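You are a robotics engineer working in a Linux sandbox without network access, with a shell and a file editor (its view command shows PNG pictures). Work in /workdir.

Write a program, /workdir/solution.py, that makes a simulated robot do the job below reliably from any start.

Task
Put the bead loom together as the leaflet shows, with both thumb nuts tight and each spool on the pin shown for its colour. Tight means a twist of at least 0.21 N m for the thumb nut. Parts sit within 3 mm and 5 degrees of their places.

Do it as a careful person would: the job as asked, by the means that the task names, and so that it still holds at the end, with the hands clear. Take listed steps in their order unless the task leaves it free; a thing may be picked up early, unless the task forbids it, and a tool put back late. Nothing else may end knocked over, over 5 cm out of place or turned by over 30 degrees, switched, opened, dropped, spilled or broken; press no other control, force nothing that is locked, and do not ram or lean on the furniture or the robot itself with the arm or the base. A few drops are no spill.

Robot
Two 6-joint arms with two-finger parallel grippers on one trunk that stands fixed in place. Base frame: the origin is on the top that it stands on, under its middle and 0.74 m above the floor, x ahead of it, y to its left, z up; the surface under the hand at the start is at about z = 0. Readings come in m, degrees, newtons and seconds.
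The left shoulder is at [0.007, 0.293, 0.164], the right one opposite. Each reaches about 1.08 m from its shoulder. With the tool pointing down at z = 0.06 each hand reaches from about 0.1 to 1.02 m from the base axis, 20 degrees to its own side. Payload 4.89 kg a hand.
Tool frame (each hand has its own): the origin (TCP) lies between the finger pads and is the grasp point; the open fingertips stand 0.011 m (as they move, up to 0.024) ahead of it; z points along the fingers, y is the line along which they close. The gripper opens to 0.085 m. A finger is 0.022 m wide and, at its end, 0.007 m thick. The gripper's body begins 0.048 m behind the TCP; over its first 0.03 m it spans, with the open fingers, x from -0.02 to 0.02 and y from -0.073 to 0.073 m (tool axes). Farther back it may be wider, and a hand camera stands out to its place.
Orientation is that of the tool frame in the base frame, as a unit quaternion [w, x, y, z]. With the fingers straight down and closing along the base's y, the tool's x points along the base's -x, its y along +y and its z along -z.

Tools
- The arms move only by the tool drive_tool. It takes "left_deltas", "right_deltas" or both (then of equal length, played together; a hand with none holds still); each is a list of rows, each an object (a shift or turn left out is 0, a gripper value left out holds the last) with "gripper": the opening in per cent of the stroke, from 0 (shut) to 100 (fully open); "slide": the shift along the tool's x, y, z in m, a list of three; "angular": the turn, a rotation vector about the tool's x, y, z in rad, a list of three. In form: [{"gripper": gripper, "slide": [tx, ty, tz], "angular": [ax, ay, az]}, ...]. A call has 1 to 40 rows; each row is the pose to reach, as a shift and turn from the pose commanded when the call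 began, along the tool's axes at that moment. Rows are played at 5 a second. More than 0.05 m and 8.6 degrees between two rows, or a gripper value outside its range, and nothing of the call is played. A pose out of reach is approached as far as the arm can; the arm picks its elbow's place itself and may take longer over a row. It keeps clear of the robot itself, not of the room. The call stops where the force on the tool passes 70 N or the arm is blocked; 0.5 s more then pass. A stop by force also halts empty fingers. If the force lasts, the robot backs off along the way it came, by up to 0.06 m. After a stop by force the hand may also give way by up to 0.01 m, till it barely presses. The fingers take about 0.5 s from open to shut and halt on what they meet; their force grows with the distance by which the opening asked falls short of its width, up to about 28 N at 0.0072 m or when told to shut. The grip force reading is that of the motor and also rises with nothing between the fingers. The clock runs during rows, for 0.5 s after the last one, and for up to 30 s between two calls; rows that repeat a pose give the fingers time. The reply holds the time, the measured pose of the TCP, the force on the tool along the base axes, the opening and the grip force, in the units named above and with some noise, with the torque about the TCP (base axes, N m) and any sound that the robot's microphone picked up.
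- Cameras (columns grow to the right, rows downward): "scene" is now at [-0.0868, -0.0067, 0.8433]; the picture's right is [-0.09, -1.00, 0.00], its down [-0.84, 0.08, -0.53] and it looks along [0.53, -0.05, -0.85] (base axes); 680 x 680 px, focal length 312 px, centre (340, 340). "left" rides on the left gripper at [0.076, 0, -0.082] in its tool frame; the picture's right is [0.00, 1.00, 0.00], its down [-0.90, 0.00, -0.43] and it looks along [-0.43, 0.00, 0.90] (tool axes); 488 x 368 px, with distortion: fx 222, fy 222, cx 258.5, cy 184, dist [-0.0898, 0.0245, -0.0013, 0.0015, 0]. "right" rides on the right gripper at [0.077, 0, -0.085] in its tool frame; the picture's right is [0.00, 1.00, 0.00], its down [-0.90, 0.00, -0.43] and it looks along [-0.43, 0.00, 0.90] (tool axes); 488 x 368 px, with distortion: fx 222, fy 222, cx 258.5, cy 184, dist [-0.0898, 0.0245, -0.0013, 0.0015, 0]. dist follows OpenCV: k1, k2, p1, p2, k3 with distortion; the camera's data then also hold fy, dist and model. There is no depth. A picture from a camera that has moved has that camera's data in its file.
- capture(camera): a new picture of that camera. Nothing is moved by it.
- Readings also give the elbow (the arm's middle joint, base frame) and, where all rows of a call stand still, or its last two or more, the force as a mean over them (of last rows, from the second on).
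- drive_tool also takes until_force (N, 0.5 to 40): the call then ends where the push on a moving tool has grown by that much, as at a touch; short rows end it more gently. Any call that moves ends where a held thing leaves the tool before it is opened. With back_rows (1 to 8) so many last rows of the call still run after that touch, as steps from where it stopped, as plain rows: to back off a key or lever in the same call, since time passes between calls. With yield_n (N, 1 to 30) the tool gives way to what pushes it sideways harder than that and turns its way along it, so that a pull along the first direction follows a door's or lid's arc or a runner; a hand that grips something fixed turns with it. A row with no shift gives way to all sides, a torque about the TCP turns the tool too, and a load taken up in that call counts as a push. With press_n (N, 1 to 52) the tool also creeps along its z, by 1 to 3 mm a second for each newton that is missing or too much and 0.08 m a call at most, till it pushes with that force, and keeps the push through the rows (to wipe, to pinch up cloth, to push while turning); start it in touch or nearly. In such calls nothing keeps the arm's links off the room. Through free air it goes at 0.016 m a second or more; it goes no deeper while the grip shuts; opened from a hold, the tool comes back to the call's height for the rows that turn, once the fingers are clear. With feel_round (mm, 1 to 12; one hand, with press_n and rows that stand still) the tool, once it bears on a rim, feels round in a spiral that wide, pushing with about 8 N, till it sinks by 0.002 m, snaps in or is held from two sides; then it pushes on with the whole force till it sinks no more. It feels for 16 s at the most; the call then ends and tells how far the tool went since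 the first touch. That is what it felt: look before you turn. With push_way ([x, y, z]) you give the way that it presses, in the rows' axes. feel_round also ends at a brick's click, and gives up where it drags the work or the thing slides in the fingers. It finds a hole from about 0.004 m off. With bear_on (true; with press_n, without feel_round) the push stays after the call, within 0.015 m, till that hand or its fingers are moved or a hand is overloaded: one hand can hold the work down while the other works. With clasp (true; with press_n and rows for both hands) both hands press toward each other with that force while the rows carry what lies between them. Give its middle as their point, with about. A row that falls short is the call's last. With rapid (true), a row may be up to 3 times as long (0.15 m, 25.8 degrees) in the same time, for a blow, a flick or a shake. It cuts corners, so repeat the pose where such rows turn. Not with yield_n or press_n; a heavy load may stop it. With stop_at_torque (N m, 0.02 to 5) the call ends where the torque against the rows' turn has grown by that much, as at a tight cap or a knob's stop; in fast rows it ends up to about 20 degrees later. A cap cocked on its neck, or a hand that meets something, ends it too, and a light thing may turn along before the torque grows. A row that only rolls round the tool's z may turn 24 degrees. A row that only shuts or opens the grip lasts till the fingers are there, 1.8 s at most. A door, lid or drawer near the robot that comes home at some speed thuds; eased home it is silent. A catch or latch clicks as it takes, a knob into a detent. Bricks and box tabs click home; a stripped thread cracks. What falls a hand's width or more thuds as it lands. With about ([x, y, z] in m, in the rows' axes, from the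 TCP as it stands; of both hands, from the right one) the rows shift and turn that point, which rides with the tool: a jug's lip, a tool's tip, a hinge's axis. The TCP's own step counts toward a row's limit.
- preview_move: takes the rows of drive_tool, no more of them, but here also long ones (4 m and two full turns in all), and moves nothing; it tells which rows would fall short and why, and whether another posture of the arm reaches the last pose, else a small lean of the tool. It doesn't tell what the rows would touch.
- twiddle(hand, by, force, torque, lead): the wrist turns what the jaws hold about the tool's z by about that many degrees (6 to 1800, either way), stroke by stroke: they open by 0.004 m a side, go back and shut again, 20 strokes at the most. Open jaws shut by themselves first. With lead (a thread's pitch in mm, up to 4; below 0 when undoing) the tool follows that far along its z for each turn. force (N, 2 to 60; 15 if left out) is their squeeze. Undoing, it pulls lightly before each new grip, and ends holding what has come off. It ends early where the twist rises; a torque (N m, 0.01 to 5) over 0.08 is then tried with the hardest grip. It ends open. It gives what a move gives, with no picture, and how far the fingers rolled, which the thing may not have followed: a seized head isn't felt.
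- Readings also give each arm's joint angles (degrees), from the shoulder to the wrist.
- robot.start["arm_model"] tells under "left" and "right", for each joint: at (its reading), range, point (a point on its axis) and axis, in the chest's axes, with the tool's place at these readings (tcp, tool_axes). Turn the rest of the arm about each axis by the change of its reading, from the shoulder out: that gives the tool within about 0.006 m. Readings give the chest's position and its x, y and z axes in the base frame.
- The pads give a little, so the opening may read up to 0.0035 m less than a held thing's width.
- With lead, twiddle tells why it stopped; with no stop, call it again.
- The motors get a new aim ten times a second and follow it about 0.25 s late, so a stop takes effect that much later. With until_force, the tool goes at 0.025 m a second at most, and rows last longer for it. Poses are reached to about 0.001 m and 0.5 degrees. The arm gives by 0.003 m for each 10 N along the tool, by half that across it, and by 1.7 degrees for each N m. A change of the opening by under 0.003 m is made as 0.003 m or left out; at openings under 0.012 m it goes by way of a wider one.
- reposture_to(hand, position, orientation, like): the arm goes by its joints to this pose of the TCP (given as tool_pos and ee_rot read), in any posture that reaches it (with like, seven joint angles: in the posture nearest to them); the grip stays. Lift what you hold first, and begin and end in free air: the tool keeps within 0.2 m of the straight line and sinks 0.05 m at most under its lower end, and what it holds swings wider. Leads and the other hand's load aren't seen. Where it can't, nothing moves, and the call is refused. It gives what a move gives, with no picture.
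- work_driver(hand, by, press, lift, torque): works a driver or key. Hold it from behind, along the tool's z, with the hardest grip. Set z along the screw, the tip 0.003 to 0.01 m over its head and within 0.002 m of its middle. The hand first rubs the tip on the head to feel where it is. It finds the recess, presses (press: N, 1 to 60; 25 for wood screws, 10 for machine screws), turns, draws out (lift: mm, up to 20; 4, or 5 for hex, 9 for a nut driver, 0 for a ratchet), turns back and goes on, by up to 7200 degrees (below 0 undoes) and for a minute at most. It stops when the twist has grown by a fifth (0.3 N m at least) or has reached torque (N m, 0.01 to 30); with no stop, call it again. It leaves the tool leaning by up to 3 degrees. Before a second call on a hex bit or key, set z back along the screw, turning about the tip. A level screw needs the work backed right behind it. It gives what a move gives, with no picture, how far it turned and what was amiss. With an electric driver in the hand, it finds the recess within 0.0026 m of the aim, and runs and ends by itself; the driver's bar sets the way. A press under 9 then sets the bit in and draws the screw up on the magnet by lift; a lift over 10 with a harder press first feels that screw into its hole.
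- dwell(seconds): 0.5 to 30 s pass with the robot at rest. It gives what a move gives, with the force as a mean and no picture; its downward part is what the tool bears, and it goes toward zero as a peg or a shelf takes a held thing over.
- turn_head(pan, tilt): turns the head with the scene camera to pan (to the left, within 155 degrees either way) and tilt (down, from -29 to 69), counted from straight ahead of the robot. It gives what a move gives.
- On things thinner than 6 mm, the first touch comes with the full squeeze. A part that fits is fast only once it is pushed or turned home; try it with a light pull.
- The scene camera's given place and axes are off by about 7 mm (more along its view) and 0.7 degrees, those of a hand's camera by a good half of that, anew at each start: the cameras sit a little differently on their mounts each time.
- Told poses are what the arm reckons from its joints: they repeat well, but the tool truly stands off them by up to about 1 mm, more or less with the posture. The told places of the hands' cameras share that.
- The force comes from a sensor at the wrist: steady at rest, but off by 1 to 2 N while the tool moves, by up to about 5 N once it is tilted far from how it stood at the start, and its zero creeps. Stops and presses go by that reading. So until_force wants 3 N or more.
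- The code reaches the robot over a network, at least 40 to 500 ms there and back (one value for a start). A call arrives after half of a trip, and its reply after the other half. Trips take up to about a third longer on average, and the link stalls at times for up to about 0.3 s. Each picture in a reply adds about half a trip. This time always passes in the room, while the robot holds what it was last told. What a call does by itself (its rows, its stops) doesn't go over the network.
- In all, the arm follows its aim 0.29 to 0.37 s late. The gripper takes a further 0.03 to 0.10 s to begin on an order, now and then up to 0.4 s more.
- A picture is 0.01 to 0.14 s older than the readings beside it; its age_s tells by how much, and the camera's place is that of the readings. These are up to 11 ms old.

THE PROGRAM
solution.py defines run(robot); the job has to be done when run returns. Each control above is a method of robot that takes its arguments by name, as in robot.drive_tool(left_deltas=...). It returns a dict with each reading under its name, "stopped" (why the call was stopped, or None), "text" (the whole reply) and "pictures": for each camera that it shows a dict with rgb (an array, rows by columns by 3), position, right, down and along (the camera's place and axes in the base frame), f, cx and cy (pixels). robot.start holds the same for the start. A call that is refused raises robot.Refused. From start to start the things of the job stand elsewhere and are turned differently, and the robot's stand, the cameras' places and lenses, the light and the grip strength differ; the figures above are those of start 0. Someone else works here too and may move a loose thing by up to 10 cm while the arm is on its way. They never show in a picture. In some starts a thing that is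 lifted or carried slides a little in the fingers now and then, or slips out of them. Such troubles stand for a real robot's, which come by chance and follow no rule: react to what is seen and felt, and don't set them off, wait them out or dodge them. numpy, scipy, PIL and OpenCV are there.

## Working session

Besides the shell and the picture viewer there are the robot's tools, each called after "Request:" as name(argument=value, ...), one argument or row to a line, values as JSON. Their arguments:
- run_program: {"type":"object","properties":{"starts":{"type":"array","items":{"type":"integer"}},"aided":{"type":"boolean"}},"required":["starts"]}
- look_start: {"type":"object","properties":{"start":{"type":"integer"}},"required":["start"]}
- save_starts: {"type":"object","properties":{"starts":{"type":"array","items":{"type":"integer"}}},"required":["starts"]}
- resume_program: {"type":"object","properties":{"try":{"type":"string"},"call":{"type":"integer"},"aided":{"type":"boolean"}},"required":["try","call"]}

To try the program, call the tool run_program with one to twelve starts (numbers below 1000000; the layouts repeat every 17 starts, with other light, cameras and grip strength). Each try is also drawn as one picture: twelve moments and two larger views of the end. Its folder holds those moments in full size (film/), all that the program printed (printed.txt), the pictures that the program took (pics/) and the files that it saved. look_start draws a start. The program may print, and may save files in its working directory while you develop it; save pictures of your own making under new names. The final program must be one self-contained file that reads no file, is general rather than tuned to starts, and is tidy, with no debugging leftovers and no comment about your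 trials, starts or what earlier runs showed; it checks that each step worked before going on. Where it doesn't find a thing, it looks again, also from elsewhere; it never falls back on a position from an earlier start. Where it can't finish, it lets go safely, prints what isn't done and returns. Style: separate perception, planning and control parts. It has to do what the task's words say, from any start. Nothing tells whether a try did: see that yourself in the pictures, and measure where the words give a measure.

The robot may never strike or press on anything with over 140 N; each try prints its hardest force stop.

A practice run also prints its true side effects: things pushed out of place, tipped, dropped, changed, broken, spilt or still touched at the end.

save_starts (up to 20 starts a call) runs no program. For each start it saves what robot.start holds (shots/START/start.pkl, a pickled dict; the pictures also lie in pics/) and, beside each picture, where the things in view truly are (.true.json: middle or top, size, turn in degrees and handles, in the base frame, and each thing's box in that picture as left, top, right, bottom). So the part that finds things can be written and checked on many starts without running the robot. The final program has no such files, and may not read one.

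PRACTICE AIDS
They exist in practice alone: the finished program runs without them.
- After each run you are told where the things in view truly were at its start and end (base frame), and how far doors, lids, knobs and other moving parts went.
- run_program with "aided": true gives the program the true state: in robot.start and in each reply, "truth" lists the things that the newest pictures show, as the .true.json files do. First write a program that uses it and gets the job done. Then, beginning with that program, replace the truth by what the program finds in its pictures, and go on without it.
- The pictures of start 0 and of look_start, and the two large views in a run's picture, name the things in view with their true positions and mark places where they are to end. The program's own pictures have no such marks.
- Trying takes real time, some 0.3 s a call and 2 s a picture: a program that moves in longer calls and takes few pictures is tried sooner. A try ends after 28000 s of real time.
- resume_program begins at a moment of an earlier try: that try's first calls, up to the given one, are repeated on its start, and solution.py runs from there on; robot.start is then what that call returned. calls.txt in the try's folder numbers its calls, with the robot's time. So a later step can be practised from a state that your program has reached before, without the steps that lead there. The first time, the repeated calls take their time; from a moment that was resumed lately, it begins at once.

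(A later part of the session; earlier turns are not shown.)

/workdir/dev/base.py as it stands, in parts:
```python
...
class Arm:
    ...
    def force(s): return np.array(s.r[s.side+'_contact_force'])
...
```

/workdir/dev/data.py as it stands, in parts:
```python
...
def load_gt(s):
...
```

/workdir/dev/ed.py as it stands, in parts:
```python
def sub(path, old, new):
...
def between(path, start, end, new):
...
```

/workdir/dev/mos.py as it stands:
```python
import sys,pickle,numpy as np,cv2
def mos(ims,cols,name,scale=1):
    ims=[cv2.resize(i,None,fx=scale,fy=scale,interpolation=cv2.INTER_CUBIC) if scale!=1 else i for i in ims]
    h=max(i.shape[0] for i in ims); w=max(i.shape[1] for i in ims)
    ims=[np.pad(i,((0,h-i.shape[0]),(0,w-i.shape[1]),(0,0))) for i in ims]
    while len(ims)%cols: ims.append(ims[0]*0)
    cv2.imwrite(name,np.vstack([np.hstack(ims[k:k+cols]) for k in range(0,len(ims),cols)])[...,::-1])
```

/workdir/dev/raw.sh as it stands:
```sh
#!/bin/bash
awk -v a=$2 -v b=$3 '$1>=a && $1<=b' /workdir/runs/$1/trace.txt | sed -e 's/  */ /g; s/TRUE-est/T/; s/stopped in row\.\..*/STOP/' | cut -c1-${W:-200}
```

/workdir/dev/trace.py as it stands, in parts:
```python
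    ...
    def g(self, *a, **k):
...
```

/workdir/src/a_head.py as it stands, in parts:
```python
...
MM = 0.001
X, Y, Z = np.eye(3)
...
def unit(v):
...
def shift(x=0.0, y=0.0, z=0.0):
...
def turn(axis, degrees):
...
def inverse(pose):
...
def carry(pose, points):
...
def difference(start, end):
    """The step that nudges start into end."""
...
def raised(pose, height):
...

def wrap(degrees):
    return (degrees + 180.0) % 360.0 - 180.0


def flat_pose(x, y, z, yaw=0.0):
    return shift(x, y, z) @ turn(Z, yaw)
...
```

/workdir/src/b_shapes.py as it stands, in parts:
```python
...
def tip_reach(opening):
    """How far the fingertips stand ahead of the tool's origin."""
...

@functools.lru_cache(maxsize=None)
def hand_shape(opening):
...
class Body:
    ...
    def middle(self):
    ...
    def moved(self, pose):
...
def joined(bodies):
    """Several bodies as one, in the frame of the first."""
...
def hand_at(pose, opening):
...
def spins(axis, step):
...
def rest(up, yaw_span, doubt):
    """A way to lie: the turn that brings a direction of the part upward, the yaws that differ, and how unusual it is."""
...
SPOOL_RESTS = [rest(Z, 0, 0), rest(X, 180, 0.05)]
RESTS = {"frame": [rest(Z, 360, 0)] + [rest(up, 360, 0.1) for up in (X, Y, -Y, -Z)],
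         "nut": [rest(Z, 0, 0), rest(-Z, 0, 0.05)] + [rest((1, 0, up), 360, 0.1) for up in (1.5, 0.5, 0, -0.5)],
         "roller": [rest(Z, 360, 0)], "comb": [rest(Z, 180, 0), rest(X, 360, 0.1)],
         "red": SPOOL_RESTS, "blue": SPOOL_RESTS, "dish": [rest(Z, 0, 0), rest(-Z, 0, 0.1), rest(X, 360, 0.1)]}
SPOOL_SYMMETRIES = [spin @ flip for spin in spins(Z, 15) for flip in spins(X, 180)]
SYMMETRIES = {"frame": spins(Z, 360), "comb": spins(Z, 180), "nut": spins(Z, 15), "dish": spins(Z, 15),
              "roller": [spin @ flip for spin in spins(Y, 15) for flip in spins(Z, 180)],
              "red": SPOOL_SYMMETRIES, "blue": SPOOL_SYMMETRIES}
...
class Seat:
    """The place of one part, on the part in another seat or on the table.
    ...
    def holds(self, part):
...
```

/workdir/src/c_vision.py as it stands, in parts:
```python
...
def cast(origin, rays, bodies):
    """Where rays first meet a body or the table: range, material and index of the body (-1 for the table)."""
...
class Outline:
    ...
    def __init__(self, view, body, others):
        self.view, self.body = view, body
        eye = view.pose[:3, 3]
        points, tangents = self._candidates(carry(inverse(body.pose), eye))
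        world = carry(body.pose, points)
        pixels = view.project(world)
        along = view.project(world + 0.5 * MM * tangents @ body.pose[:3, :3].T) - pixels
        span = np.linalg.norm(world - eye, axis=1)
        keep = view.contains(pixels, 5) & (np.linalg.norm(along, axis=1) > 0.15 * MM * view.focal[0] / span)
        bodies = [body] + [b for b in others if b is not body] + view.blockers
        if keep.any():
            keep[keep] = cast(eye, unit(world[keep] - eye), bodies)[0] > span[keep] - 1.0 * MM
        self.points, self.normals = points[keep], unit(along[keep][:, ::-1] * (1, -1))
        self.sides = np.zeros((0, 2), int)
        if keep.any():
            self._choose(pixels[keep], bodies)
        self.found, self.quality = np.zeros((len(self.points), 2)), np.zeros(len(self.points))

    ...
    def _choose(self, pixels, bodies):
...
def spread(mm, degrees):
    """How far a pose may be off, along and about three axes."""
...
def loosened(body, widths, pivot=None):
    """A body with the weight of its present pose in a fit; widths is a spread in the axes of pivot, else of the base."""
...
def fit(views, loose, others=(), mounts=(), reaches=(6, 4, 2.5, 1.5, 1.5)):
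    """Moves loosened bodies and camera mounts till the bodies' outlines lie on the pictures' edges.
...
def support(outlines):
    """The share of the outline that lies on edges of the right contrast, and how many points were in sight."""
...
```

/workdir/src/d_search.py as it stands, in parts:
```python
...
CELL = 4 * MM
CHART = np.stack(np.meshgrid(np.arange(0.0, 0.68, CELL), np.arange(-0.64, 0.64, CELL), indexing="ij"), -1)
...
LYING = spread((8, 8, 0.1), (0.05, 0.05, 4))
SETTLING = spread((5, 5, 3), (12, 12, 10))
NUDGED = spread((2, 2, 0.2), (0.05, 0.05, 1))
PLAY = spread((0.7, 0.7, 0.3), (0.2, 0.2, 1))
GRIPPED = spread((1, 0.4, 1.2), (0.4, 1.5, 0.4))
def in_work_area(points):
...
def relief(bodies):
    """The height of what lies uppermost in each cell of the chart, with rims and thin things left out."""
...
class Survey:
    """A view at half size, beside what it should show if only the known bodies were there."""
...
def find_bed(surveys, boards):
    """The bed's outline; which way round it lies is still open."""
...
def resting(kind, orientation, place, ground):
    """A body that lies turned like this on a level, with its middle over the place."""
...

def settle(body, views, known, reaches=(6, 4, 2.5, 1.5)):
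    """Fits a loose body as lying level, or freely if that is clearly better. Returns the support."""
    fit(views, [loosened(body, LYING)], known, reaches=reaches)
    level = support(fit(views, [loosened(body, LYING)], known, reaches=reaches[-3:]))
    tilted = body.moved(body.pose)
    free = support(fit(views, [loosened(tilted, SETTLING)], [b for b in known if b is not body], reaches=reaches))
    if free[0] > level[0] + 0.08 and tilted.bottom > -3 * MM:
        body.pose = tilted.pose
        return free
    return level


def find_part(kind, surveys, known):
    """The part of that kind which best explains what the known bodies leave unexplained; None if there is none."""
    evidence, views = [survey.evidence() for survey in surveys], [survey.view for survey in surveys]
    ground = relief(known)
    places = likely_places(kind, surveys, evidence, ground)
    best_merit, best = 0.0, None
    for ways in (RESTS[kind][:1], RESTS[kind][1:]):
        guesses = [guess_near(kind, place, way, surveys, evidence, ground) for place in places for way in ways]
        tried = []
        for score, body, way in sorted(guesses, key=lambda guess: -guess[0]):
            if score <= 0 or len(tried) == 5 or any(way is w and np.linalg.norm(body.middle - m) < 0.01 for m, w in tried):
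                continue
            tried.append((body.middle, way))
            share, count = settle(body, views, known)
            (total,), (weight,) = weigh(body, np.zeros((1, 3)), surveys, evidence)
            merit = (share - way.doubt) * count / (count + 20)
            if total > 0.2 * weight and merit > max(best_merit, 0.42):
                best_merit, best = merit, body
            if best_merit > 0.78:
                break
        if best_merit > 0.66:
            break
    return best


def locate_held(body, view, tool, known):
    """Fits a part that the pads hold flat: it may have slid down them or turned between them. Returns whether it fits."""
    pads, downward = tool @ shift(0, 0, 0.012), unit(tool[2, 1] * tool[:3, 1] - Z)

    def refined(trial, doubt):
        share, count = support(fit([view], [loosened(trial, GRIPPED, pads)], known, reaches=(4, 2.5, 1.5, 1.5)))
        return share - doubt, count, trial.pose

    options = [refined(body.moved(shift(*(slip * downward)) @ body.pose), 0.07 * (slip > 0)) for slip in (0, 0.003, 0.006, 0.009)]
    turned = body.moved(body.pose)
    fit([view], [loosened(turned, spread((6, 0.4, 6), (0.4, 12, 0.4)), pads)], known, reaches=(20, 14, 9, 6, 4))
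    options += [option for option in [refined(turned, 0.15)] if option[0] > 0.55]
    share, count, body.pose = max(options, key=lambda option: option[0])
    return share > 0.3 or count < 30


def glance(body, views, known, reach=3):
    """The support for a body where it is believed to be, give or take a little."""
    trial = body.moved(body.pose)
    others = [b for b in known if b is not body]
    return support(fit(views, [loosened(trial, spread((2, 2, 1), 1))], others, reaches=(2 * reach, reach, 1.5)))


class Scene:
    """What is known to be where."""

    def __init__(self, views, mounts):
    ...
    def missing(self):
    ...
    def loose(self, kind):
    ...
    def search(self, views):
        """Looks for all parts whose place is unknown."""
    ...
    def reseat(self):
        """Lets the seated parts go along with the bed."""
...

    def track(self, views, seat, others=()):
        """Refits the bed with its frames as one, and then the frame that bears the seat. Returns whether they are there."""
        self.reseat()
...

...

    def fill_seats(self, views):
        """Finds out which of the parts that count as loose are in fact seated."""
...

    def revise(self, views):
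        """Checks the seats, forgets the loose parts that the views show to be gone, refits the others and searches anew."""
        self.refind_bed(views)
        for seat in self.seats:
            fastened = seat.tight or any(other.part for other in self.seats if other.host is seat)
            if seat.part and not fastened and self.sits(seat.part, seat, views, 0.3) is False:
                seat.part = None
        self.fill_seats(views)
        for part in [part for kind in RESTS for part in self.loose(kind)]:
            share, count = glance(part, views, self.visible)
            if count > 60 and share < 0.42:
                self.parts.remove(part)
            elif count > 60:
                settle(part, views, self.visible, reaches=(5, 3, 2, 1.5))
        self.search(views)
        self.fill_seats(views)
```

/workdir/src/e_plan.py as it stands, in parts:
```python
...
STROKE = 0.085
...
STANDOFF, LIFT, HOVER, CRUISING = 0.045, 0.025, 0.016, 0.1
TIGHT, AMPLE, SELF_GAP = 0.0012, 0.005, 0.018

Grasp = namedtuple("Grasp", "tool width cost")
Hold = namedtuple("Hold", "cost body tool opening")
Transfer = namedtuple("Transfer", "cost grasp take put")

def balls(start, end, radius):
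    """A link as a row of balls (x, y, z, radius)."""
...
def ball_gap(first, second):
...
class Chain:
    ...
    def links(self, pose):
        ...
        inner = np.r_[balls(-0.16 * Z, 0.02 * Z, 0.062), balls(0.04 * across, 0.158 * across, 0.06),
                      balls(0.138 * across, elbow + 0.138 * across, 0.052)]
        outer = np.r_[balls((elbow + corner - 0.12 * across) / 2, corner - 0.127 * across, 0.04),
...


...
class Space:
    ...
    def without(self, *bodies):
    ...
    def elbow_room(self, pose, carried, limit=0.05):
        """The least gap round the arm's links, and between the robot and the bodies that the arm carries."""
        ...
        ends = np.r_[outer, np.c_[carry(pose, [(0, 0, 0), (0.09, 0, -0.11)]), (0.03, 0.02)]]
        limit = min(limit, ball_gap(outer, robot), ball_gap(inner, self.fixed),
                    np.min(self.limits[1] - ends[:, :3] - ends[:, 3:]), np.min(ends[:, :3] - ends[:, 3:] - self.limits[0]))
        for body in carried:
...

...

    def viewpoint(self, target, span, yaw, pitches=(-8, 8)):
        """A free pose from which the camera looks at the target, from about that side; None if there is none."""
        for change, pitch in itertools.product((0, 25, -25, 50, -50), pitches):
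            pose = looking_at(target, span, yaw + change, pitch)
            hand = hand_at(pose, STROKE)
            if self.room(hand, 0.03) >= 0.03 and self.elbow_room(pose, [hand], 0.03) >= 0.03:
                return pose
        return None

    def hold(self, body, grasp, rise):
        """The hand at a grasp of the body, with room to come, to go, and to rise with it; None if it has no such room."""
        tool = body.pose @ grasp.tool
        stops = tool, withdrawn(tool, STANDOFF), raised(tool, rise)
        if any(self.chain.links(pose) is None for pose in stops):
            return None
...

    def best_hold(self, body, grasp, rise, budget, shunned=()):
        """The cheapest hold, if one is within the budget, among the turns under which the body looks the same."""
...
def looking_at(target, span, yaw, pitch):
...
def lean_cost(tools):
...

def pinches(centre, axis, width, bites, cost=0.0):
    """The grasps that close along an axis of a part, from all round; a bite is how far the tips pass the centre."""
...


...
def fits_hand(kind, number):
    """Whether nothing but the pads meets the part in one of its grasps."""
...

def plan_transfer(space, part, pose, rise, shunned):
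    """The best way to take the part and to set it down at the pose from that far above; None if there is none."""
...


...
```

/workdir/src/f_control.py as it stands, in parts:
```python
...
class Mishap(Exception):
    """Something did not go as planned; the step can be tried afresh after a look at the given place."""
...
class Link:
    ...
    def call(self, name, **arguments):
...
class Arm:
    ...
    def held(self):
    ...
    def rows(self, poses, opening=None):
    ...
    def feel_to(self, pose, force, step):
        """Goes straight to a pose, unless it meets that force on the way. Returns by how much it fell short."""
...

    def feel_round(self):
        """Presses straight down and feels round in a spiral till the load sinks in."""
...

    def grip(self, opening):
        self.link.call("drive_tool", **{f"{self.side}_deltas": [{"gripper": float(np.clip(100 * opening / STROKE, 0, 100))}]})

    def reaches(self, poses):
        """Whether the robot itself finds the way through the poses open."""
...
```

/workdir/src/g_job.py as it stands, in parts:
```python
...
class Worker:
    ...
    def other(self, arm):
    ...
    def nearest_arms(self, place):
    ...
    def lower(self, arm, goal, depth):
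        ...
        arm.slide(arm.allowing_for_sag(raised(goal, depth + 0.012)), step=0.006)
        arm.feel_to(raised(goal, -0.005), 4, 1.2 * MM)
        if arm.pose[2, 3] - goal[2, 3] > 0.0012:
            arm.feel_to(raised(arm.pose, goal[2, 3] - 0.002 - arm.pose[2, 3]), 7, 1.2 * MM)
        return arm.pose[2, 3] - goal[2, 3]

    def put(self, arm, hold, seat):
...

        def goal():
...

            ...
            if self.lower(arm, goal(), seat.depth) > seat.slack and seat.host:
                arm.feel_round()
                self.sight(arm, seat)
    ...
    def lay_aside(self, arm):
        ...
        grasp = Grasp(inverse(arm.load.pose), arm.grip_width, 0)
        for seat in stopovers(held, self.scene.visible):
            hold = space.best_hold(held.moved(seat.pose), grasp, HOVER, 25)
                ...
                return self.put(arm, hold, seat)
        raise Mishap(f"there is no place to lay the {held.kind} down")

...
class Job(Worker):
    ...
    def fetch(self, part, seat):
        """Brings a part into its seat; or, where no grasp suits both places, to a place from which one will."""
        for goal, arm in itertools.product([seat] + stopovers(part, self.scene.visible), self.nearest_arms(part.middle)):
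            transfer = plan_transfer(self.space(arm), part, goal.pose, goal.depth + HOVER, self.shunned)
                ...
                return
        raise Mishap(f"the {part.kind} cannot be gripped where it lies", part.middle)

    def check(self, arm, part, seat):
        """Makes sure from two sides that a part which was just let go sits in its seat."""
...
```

```bash
cd /workdir; for a in "21 319 326" "21 346 353" "21 416 423" "32 341 348" "32 414 421" "24 462 469" "24 519 526" "24 96 103"; do set -- $a; echo "-- $a"; W=170 dev/raw.sh 014_start$1 $2 $3 | grep -v -e track -e FEEL | tail -n +2; done
```

```text
-- 21 319 326
320 699 sight comb 0.40/52 load [0.00 -0.00 -0.00|0.0 0.0 -0.0] T [ 0. -0.3 -0.3] yaw 105.0 tilt 0
321 701 play l 2 {} (143.6,183.0,138.2 y-165.7 t0.1) e [-0.08 0.17 0.12] F [ 0.3 0.5 -0.8] Tz -0.03 op 5.9 
322 705 play l 29 {'until_force': 4} (144.0,182.3,124.2 y-165.8 t0.5) e [ 0.09 -0.21 0.03] F [ 0.3 1.2 -0.4] Tz -0.01 op 5.9 STOP
323 707 play l 14 {'until_force': 7} (143.8,182.6,122.3 y-165.8 t0.4) e [-0.05 0.05 -0.04] F [ 0.3 1.3 -0.9] Tz 0.00 op 5.9 STOP
323 707 lower comb at [-0.14 -0.13 12.78]
324 726 felt at [-0.54 -0.13 -0.22] F [-1.6 -1.1 7.3] op 5.9
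325 726 sight comb 0.34/44 load [0.00 -0.00 0.00|0.0 -0.0 -0.0] T [0.6 0.3 0.3] yaw 104.0 tilt 0
326 728 grip 22 -> 22.0 F [0.1 1.4 0.9] 0.1
-- 21 346 353
347 763 sight comb 0.54/59 load [0.00 -0.00 0.00|0.0 0.0 0.0] T [-0.2 -0.2 -0.4] yaw 104.0 tilt 0
348 765 play r 2 {} (208.1,-53.3,137.8 y-165.1 t0.4) e [ 0.26 -0.09 -0.01] F [-0.4 0.1 -1. ] Tz -0.01 op 5.9 
349 768 play r 28 {'until_force': 4} (207.6,-53.3,124.6 y-165.1 t0.4) e [ 0. -0.08 -0.02] F [-0.7 0.8 0.2] Tz 0.00 op 5.9 STOP
350 770 play r 15 {'until_force': 7} (207.1,-53.5,123.7 y-164.9 t0.3) e [-0.25 -0.14 0.01] F [-0.3 0.6 -1.1] Tz -0.01 op 5.9 STOP
350 770 lower comb at [-0.38 -0.35 13.94]
351 789 felt at [ 0.72 0.75 -0.76] F [ 0.5 -0.2 4.4] op 5.9
352 789 sight comb 0.53/51 load [-0.00 0.00 0.00|0.0 0.0 0.0] T [ 0.8 -0.5 0.4] yaw 105.0 tilt 0
353 792 grip 22 -> 22.0 F [ 0.7 -0.1 0.5] 0.0
-- 21 416 423
417 944 sight dish 0.98/118 load [-1.05 -0.38 0.84|-0.1 0.5 0.0] T [ 1.5 0.3 -1.3] yaw -134.0 tilt 0
418 947 play r 2 {} (214.7,74.5,70.1 y14.9 t29.0) e [-0.13 -0.26 -0.11] F [-0.1 1.2 0. ] Tz 0.07 op 47.5 
419 950 play r 20 {'until_force': 4} (213.7,75.0,56.6 y14.8 t29.1) e [-0.5 -0.05 0.02] F [-0.6 1.5 0.2] Tz 0.08 op 47.3 STOP
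420 952 play r 6 {'until_force': 7} (213.5,75.2,54.9 y14.8 t29.4) e [-0.35 0.07 0.03] F [-0.4 2.3 1.1] Tz 0.13 op 47.3 STOP
420 952 lower dish at [-0.99 0.11 3.21]
421 969 felt at [-0.29 -5.49 0.21] F [3.1 3.9 3.3] op 47.3
422 969 sight dish 0.97/113 load [-0.32 -0.38 -0.19|0.0 0.6 0.1] T [ 1.4 0.8 -0.6] yaw -136.0 tilt 0
423 972 grip 64 -> 64.0 F [-0.2 2. 0.9] 0.1
-- 32 341 348
342 618 sight comb 0.17/44 load [0.00 0.00 0.00|-0.0 -0.0 -0.0] T [ 1.4 -1.4 -0.6] yaw 51.0 tilt 0
343 619 play r 2 {} (158.7,-191.9,140.4 y-39.6 t14.9) e [-0.11 -0.36 0.4 ] F [ 0.7 0.2 -1.8] Tz -0.01 op 6.1 
344 623 play r 29 {'until_force': 4} (159.3,-190.9,128.7 y-39.7 t15.1) e [0.14 0.2 0.02] F [ 0.9 0.6 -0.1] Tz -0.02 op 6.1 STOP
345 624 play r 17 {'until_force': 7} (159.0,-190.4,128.0 y-39.7 t15.7) e [-0.08 0.35 0.04] F [ 1. 0.9 -0.2] Tz 0.00 op 6.1 STOP
345 624 lower comb at [-0.35 0.78 16.64]
346 630 felt at [-1.85 -1.02 1.54] F [ 0.4 0.3 -0.5] op 6.1
347 630 sight comb 0.14/47 load [0.00 -0.00 0.00|-0.0 0.0 -0.0] T [ 0.7 -0.8 -0.4] yaw 50.0 tilt 0
348 632 grip 22 -> 22.1 F [ 0.9 0.5 -0.8] 0.0
-- 32 414 421
415 763 sight dish 0.69/166 load [-0.04 -0.17 1.17|-0.1 -0.4 0.0] T [ 0.6 -1.3 -3. ] yaw 65.0 tilt 0
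416 765 play r 2 {} (218.4,-82.3,69.6 y140.7 t15.5) e [ 0.1 0.38 -0.15] F [ 0.4 0.3 -1.7] Tz 0.01 op 46.9 
417 768 play r 20 {'until_force': 4} (217.9,-83.1,58.3 y140.7 t15.4) e [-0.14 0.05 -0.04] F [-0.2 -0.4 -0.9] Tz 0.03 op 46.9 STOP
418 770 play r 8 {'until_force': 7} (217.6,-82.6,57.7 y140.7 t15.4) e [-0.22 0.27 -0.05] F [ 0.3 0.2 -0.5] Tz 0.01 op 46.9 STOP
418 770 lower dish at [-0.53 0.76 6.22]
419 787 felt at [-4.03 3.06 1.72] F [-3.6 -3.6 5.1] op 46.9
420 787 sight dish 0.71/169 load [-0.56 -0.26 -0.27|-0.0 -0.7 0.0] T [ 0.1 -1.1 -2.2] yaw 64.0 tilt 0
421 790 grip 64 -> 63.9 F [ 0. -0.3 -1.2] 0.1
-- 24 462 469
463 863 sight red 0.69/94 load [-0.30 0.14 1.04|-0.0 -3.5 0.0] T [ 0.8 0.6 -1.3] yaw 86.0 tilt 3
464 865 play r 2 {} (264.5,-2.0,93.5 y-132.7 t26.9) e [ 0.19 -0. -0.15] F [1.3 1.3 1.4] Tz -0.01 op 25.9 
465 868 play r 39 {'until_force': 4} (264.8,-2.0,83.4 y-132.7 t26.8) e [ 0.28 0.01 -0.05] F [1. 1.2 0.6] Tz -0.02 op 25.9 STOP
466 869 play r 28 {'until_force': 7} (264.7,-1.9,83.4 y-132.8 t26.9) e [ 0.09 0.06 -0.03] F [0.4 1.2 1.5] Tz -0.04 op 25.9 STOP
466 869 lower red at [ 0.55 0.22 31.46]
467 876 felt at [-0.15 -1.48 1.56] F [1. 1.6 1. ] op 25.9
468 876 sight red 0.75/95 load [4.60 0.55 -1.05|-0.2 -2.3 0.0] T [-2.2 -3.3 -0.6] yaw 86.0 tilt 0
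469 878 grip 43 -> 43.0 F [0.5 1.6 0.9] 0.0
-- 24 519 526
520 964 sight blue 0.69/73 load [0.33 0.07 0.37|0.0 2.6 0.0] T [-0.8 -0.2 0.3] yaw -154.0 tilt 1
521 966 play r 2 {} (273.1,-70.5,91.3 y-87.3 t2.7) e [-0.04 -0.08 0.42] F [-0.1 0.4 1.2] Tz -0.01 op 26.2 
522 969 play r 40 {'until_force': 4} (273.2,-70.9,78.2 y-87.3 t2.7) e [ 0.02 -0.28 -0.01] F [1.1 0.8 0.7] Tz -0.01 op 26.2 STOP
523 970 play r 27 {'until_force': 7} (273.2,-71.1,77.8 y-87.3 t2.7) e [ 0.01 -0.24 -0.01] F [0.6 1.1 1.3] Tz -0.01 op 26.2 STOP
523 970 lower blue at [-0. -0.88 29. ]
524 977 felt at [ 0.4 -1.88 -0.2 ] F [0.7 0.7 1.7] op 26.2
525 977 sight blue 0.73/80 load [-1.44 -0.22 -0.45|-0.1 -2.2 -0.0] T [-0.6 -2.2 -0.6] yaw -154.0 tilt 0
526 978 grip 43 -> 43.0 F [0.4 0.3 1.2] 0.0
-- 24 96 103
 97 154 sight nut 0.89/39 load [1.64 -0.56 0.50|-0.1 -11.7 0.0] T [ 1.1 -1. 0.5] yaw 137.0 tilt 0
 98 156 play l 3 {} (226.5,41.5,76.0 y77.5 t27.0) e [-0.31 -0.3 -0.03] F [-0.5 -0.7 0.2] Tz 0.00 op 28.0 
 99 160 play l 17 {'until_force': 4} (226.8,42.2,64.0 y77.5 t27.0) e [-0.1 0.01 -0.03] F [-0.1 -1.1 1.1] Tz 0.02 op 28.0 STOP
100 161 play l 4 {'until_force': 7} (226.9,42.1,64.0 y78.1 t26.5) e [-0. -0.04 -0.02] F [-1. -1.2 2. ] Tz -0.01 op 28.0 STOP
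100 161 lower nut at [ 0.08 -0.01 2.69]
101 178 felt at [ 1.28 -4.01 -0.51] F [2.8 0.8 4.7] op 28.0
102 178 sight nut 0.91/40 load [0.27 -0.01 -0.27|0.0 -0.3 0.0] T [ 0.5 -0.3 0.7] yaw 138.0 tilt 0
103 180 grip 44 -> 44.1 F [-0.1 -0.8 0.3] 0.1
```

```bash
cd /workdir; python3 - <<'E'
exec(open('/workdir/dev/lib.py').read()); exec(open('/workdir/dev/data.py').read())
for s in (0,1,7,10):
    V,M,G=load_gt(s); print(s,[(g.kind,np.round(g.middle*1000).tolist()) for g in G if g.kind in('roller','board','leaflet')])
E
```

```text
0 [('roller', [214.0, 333.0, 21.0]), ('roller', [336.0, -384.0, 21.0]), ('leaflet', [520.0, -35.0, 133.0]), ('board', [295.0, -360.0, 4.0]), ('board', [295.0, 290.0, 4.0])]
1 [('roller', [336.0, 314.0, 21.0]), ('roller', [335.0, -385.0, 22.0]), ('leaflet', [524.0, -36.0, 133.0]), ('board', [295.0, -361.0, 5.0]), ('board', [295.0, 290.0, 4.0])]
7 [('roller', [286.0, 313.0, 22.0]), ('roller', [322.0, -426.0, 22.0]), ('leaflet', [481.0, -24.0, 133.0]), ('board', [246.0, -361.0, 4.0]), ('board', [246.0, 289.0, 4.0])]
10 [('roller', [433.0, 263.0, 20.0]), ('roller', [439.0, -471.0, 22.0]), ('leaflet', [622.0, -36.0, 135.0]), ('board', [396.0, -411.0, 5.0]), ('board', [393.0, 238.0, 4.0])]
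```

```bash
cd /workdir; cp -r src /tmp/src_014; cat > /tmp/e.py <<'E'
exec(open('/workdir/dev/ed.py').read())
# ---- shapes
between('b_shapes.py','RESTS = {"frame"','SPOOL_SYMMETRIES =','''RESTS = {"frame": [rest(Z, 360, 0)] + [rest(up, 360, 0.1) for up in (-X, Y, -Y, -Z, (1, 0, -0.8))],
         "nut": [rest(Z, 0, 0), rest(-Z, 0, 0.05)] + [rest((1, 0, up), 360, 0.1) for up in (1.5, 0.63, 0, -0.5)],
         "roller": [rest(Z, 360, 0)], "comb": [rest(Z, 180, 0), rest(X, 360, 0.1)],
         "red": SPOOL_RESTS, "blue": SPOOL_RESTS, "dish": [rest(Z, 0, 0), rest(-Z, 0, 0.1), rest(X, 360, 0.1)]}
''')
sub('a_head.py','''def wrap(degrees):
    return (degrees + 180.0) % 360.0 - 180.0


''','')
# ---- vision: the arm's base hides things, but counts as plain background
sub('c_vision.py','''            self._choose(pixels[keep], bodies)''','''            self._choose(pixels[keep], [b for b in bodies if b.kind != "shoulder"])''')
# ---- settle
between('d_search.py','def settle(','def find_part(','''def levelled(body, known):
    """The body in the nearest of its ways to lie, and on what is under it if that is close."""
    poses = body.pose @ np.array(SYMMETRIES[body.kind])
    up = max((pose[:3, :3] @ way.turn[2, :3] for pose in poses for way in RESTS[body.kind]), key=lambda way_up: way_up[2])
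    level = body.moved(shift(*body.middle) @ rest(up, 0, 0).turn @ shift(*-body.middle) @ body.pose)
    drop = cast(body.middle, -Z[None], known)[0][0] - (level.middle[2] - level.bottom)
    return level.moved(raised(level.pose, -drop)) if abs(drop) < 0.005 else level


def settle(body, views, known, reaches=(6, 4, 2.5, 1.5)):
    """Fits a loose body as lying level, or as leaning if that is clearly better. Returns the support."""
    known = [other for other in known if other is not body]

    def slid(trial):
        fit(views, [loosened(trial, LYING)], known, reaches=reaches)
        return *support(fit(views, [loosened(trial, LYING)], known, reaches=reaches[-3:])), trial

    options, level = [slid(body.moved(body.pose))], levelled(body, known)
    if np.linalg.norm(difference(body.pose, level.pose) / spread(0.5, 0.5)) > 1:
        options.append(slid(level))
    leaning = body.moved(max(options, key=lambda option: option[0])[2].pose)
    outlines = fit(views, [loosened(leaning, SETTLING)], known, reaches=reaches)
    margin = 0.05 + 0.2 / max(1, sum(len(outline.points) > 15 for outline in outlines))
    doubts = [margin / 2, 0.0][-len(options):]
    if leaning.bottom > -3 * MM:
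        options, doubts = options + [(*support(outlines), leaning)], doubts + [doubts[0] / 2 + margin]
    share, count, best = options[np.argmax([option[0] - doubt for option, doubt in zip(options, doubts)])]
    body.pose = best.pose
    return share, count


''')
between('d_search.py','def locate_held(','def glance(','''def locate_held(body, view, tool, known):
    """Finds out whether a part has slid down the pads that hold it, or turned between them. Returns whether it fits.

    One picture tells less about a small part than the grip does, so its pose is only changed for a clear reason.
    """
    pads, downward = tool @ shift(0, 0, 0.012), unit(tool[2, 1] * tool[:3, 1] - Z)

    def refined(trial, doubt):
        share, count = support(fit([view], [loosened(trial, GRIPPED, pads)], known, reaches=(4, 2.5, 1.5, 1.5)))
        return share - doubt, count, trial

    share, count, best = max((refined(body.moved(shift(*(slip * downward)) @ body.pose), 0.07 * (slip > 0))
                              for slip in (0, 0.003, 0.006, 0.009)), key=lambda option: option[0])
    slip = (best.middle - body.middle) @ downward
    pose = best.pose if count > 200 else shift(*(slip * downward * (slip > 0.002))) @ body.pose
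    if share < 0.5:
        turned = body.moved(body.pose)
        fit([view], [loosened(turned, spread((6, 0.4, 6), (0.4, 12, 0.4)), pads)], known, reaches=(20, 14, 9, 6, 4))
        other_share, other_count, _ = refined(turned, 0.0)
        if other_share * other_count / (other_count + 15) > 0.62:
            share, pose = other_share, turned.pose
    body.pose = pose
    return share > 0.22 or count < 60


''')
between('d_search.py','    def track(','    def fill_seats(','''    def refit_loom(self, views, others=(), reaches=(6, 4, 2.5, 1.5, 1.5)):
        """Refits the bed with its frames as one. Returns whether they are still about where they were."""
        self.reseat()
        members = [self.bed] + [frame.part for frame in self.steps[0] if frame.part]
        loom, known = joined(members), [body for body in (*self.visible, *others) if body not in members]
        share, count = support(fit(views, [loosened(loom, NUDGED)], known, reaches=reaches))
        if share < 0.4 and count > 30:
            return False
        self.bed.pose = loom.pose
        self.reseat()
        return True

    def track(self, views, seat, others=()):
        """Refits the loom, and then the frame that bears the seat. Returns whether they are there."""
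        there = self.refit_loom(views, others)
        if there and seat.host.kind == "frame":
            fit(views, [loosened(seat.host.part, PLAY)], [*self.visible, *others], reaches=(2.5, 1.5, 1.5))
        return there

    def confirm(self, part, views):
        """Refits a loose part, and lets the last view have the last word. Returns whether the part is there."""
        trial, others = part.moved(part.pose), [body for body in self.visible if body is not part]
        share, count = settle(trial, views, others, reaches=(10, 6, 3, 1.5))
        if count < 30:
            return True
        last = trial.moved(trial.pose)
        last_share, last_count = support(fit(views[-1:], [loosened(last, PLAY)], others, reaches=(2, 1.5)))
        edge_on = part.kind == "comb" and part.pose[2, 2] > 0.8
        there = share > 0.45 and (last_share > 0.28 or last_count < 30 or edge_on)
        if there:
            part.pose = (last if last_share > 0.28 else trial).pose
        return there

    def sits(self, part, seat, views, least=0.45):
        """Whether the views show the part in the seat, with at least that support; None if they hardly show the place."""
        trial = part.moved(seat.pose)
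        share, count = settle(trial, views, [body for body in self.visible if body is not part], reaches=(5, 3, 2, 1.5))
        return bool(share > least and seat.holds(trial)) if count > 40 else None

    def refind_bed(self, views):
        """Follows the bed if it has been pushed a little, and searches for it if it has gone farther."""
        if self.refit_loom(views) or self.refit_loom(views, reaches=(20, 14, 9, 6, 4, 2.5, 1.5)):
            return
        bed = find_bed([Survey(view, [self.leaflet]) for view in views], self.boards)
        fit(views, [loosened(bed, LYING)], self.boards, reaches=(12, 10, 6, 4))
        if bed.pose[:3, 0] @ self.bed.pose[:3, 0] < 0:
            bed.pose = bed.pose @ turn(Z, 180)
        before, self.bed.pose = self.bed.pose, bed.pose
        if not self.refit_loom(views):
            self.bed.pose = before
            self.reseat()

''')
between('d_search.py','    def revise(',None,'''    def revise(self, views):
        """Checks the seats, forgets the loose parts that the views show to be gone, and searches for what is missing."""
        if not views:
            return
        self.refind_bed(views)
        for seat in self.seats:
            fastened = seat.tight or any(other.part for other in self.seats if other.host is seat)
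            if seat.part and not fastened and self.sits(seat.part, seat, views, 0.3) is False:
                seat.part = None
        self.fill_seats(views)
        for part in [part for kind in RESTS for part in self.loose(kind)]:
            share, count = glance(part, views, self.visible)
            if count > 60 and share < 0.42:
                self.parts.remove(part)
            elif count > 120 and share < 0.65:
                settle(part, views, self.visible, reaches=(5, 3, 2, 1.5))
        self.search(views)
        self.fill_seats(views)
''')
# ---- planning
sub('e_plan.py','Transfer = namedtuple("Transfer", "cost grasp take put")','Transfer = namedtuple("Transfer", "cost grasp take put seat")')
sub('e_plan.py','''                      balls(0.138 * across, elbow + 0.138 * across, 0.052)]''','''                      balls(0.138 * across, elbow + 0.138 * across, 0.052), balls(elbow - 0.03 * across, elbow + 0.1 * across, 0.06)]''')
sub('e_plan.py','''        limit = min(limit, ball_gap(outer, robot), ball_gap(inner, self.fixed),
''','''        limit = min(limit, ball_gap(outer, robot), ball_gap(inner, self.fixed), np.min(inner[:, 1] - 0.03 - self.limits[0, 1]),
''')
between('e_plan.py','    def viewpoint(','    def hold(','''    def viewpoint(self, target, span, yaw, pitches=(-8, 8)):
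        """A free pose from which the camera sees the target, from about that side; None if there is none.

        Where it is cramped, the camera aims a little towards the middle of the table.
        """
        inward = unit(np.r_[TABLE_MIDDLE - target[:2], 0])
        for aside, change, pitch in itertools.product((0, 0.25, 0.5), (0, 25, -25, 50, -50), pitches):
            pose = looking_at(target + aside * span * inward, span, yaw + change, pitch)
            hand = hand_at(pose, STROKE)
            if self.room(hand, 0.03) >= 0.03 and self.elbow_room(pose, [hand], 0.03) >= 0.03:
                return pose
        return None

''')
sub('e_plan.py','''TIGHT, AMPLE, SELF_GAP = 0.0012, 0.005, 0.018
''','''TIGHT, AMPLE, SELF_GAP = 0.0012, 0.005, 0.018
TABLE_MIDDLE = np.array([0.28, 0.0])
''')
between('e_plan.py','def pinches(','@functools.lru_cache','''def pinches(centre, axis, width, bites, patch, cost=0.0):
    """The grasps that close along an axis of a part, from all round, and get a fair hold on a patch of it.

    A bite is how far the tips pass the centre; the patch is given by its half sizes about the centre.
    """
    across = shift(*np.multiply(centre, MM)) @ inverse(rest(axis, 0, 0).turn) @ turn(X, 90)
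    spots = (centre + np.stack(np.meshgrid(*[np.linspace(-half, half, 1 + 2 * int(half)) for half in patch]), -1).reshape(-1, 3)) * MM
    tip, grasps = tip_reach(width * MM), []
    for spin, (rank, bite) in itertools.product(spins(Y, 15), enumerate(bites)):
        tool = across @ spin @ shift(0, 0, bite * MM - tip)
        seen = carry(inverse(tool), spots)
        covered = seen[(np.abs(seen[:, 0]) < 0.0105) & (seen[:, 2] < tip - 0.5 * MM)]
        if len(covered) and np.linalg.norm(np.ptp(covered, axis=0)) > 0.0055:
            grasps += [Grasp(tool @ flip, width * MM, cost + 0.35 * rank) for flip in spins(Z, 180)]
    return grasps


SPOOL_GRASPS = pinches((0, 0, 0), Y, 27, (12, 5, -2), (0, 0, 18)) + pinches((0, 0, 0), Z, 36, (8, 3), (9, 9, 0), 5)
GRASPS = {
    "frame": [grasp for side in (-1, 1) for grasp in (pinches((7, 38 * side, 54), Y, 12, (11, 4), (9, 0, 16))
                                                      + pinches((30, 37 * side, 50), Y, 10, (9,), (20, 0, 16), 0.9)
                                                      + pinches((24, 37 * side, 35), X, 52, (10, 2), (0, 5, 20), 5))]
    + pinches((-25, 0, 5), Z, 10, (5, -5), (25, 40, 0), 6) + pinches((25, 0, 20), Y, 84, (5, -5), (25, 0, 20), 9),
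    "nut": pinches((0, 0, 11), Y, 27.6, (7, 4, 1), (0, 0, 5)) + pinches((0, 0, 8), Z, 16, (7, 1), (7, 7, 0), 5),
    "roller": pinches((0, 0, 0), X, 22, (7.5, 4.5), (0, 30, 0)) + [grasp for end in (-1, 1) for grasp in (
        pinches((0, 14 * end, 0), X, 22, (7.5, 4.5), (0, 16, 0), 0.6) + pinches((0, 52 * end, 0), X, 23, (7.5, 4.5), (0, 5, 0), 3))],
    "comb": [grasp for y in (0, -12, 12) for grasp in pinches((0, y, 18), X, 5.6, (6, 2), (0, 20, 8), 0.05 * abs(y))]
    + pinches((0, 0, 13), Y, 83, (4, -3, -5, -7, -9.3, -10.3), (2.5, 0, 13), 3) + pinches((0, 0, 15.7), Z, 31.4, (1.2,), (0, 30, 0), 5),
    "red": SPOOL_GRASPS, "blue": SPOOL_GRASPS,
    "dish": pinches((0, 0, 10), Y, 47.7, (3, 0, -3), (0, 0, 10)) + pinches((0, 0, 10), Z, 20, (0,), (20, 20, 0), 6)}


''')
between('e_plan.py','def plan_transfer(',None,'''def plan_transfer(space, part, seats, shunned):
    """The best way to take the part and to set it down in one of the seats, in all of which it lies the same way up."""
    space, symmetries, grasps = space.without(part), np.array(SYMMETRIES[part.kind]), GRASPS[part.kind]
    least = [[lean_cost(pose @ symmetries @ grasp.tool).min() for pose in (part.pose, seats[0].pose)] for grasp in grasps]
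    bounds = np.sum(least, 1) + [grasp.cost for grasp in grasps]
    budget, best = 28.0, None
    for number in np.argsort(bounds):
        grasp = grasps[number]
        if bounds[number] + 0.3 > budget:
            break
        take = fits_hand(part.kind, number) and space.best_hold(part, grasp, LIFT, budget - grasp.cost - least[number][1], shunned)
        for rank, seat in enumerate(seats if take else ()):
            spent = grasp.cost + take.cost + 0.15 * rank
            put = space.best_hold(part.moved(seat.pose), grasp, seat.depth + HOVER, budget - spent)
            if put:
                budget = spent + put.cost
                best = Transfer(budget, grasp, take, put, seat)
    return best


def free_spots(things, near):
    """Roomy places on the bare table that the arms reach with ease, the best first."""
    taken = (relief(things) > MM) | ~in_work_area(CHART) | (np.abs(CHART[..., 1]) > 0.3)
    taken |= CHART[..., 0] > min(thing.pose[0, 3] for thing in things if thing.kind == "leaflet") - 0.03
    room = np.minimum(CELL * cv2.distanceTransform((~taken).astype(np.uint8), cv2.DIST_L2, 5), 0.07)
    merit = room - 0.04 * np.linalg.norm(CHART - near[:2], axis=2) - 0.4 * np.maximum(0.2 - CHART[..., 0], 0)
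    merit = np.where(room > 0.03, merit, -np.inf)
    spots = []
    while len(spots) < 3 and np.isfinite(merit.max()):
        spots.append(CHART[np.unravel_index(np.argmax(merit), merit.shape)])
        merit[np.linalg.norm(CHART - spots[-1], axis=2) < 0.1] = -np.inf
    return spots


def stopovers(body, things):
    """Seats on the table in which to lay a part so as to take it afresh, grouped by its way up: the most upright first."""
    ways = [way for way in RESTS[body.kind] if np.abs(way.turn[2]).max() > 0.99 and way.turn[2, 2] > body.pose[2, 2] - 0.5]
    spots = free_spots(things, body.middle)
    return [[Seat(body.kind, body.kind, None, resting(body.kind, turn(Z, yaw) @ way.turn, spot, 0.0).pose)
             for spot in spots for yaw in range(0, way.yaw_span or 1, 60)]
            for way in sorted(ways, key=lambda way: -round(way.turn[2, 2])) if spots]
''')
# ---- control
between('f_control.py','    def feel_round(','    def grip(','''    def press_down(self, force, rows, **options):
        """Bears straight down with a steady force."""
        self.link.call("drive_tool", **self.rows([self.aim] * rows), press_n=force, push_way=(-self.aim[2, :3]).tolist(), **options)
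        self.aim = self.pose

''')
sub('g_job.py','''        arm.feel_to(raised(goal, -0.005), 4, 1.2 * MM)
        if arm.pose[2, 3] - goal[2, 3] > 0.0012:
            arm.feel_to(raised(arm.pose, goal[2, 3] - 0.002 - arm.pose[2, 3]), 7, 1.2 * MM)
''','''        arm.feel_to(raised(goal, -0.007), 4, 1.2 * MM)
        if arm.pose[2, 3] - goal[2, 3] > 0.0015 and depth:
            arm.press_down(6, 14)
''')
sub('g_job.py','arm.feel_round()','arm.press_down(5, 2, feel_round=4)')
between('g_job.py','        for seat in stopovers(held','        raise Mishap(f"there is no place','''        for seat in itertools.chain(*stopovers(held, self.scene.visible)):
            hold = space.best_hold(held.moved(seat.pose), grasp, HOVER, 25)
            if hold:
                return self.put(arm, hold, seat)
''')
between('g_job.py','        for goal, arm in itertools.product([seat]','        raise Mishap(f"the {part.kind} cannot be gripped','''        for goals, arm in itertools.product([[seat]] + stopovers(part, self.scene.visible), self.nearest_arms(part.middle)):
            transfer = plan_transfer(self.space(arm), part, goals, self.shunned)
            if transfer:
                self.active = arm
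                self.take(arm, part, transfer)
                part = self.put(arm, transfer.put, transfer.seat)
                if transfer.seat is seat:
                    self.check(arm, part, seat)
                return
''')
E
python3 /tmp/e.py && echo 'def wrap(d): return (d + 180.0) % 360.0 - 180.0' >> dev/lib.py && dev/build.sh && python3 dev/names.py; time python3 -c "
exec(open('/workdir/dev/lib.py').read()); print({k:len(v) for k,v in GRASPS.items()})"
```

```text
1965 solution.py
unused ['run']
unused methods []
{'frame': 672, 'nut': 206, 'roller': 480, 'comb': 520, 'red': 228, 'blue': 228, 'dish': 152}
real	0m0.370s
user	0m0.481s
sys	0m0.039s
```

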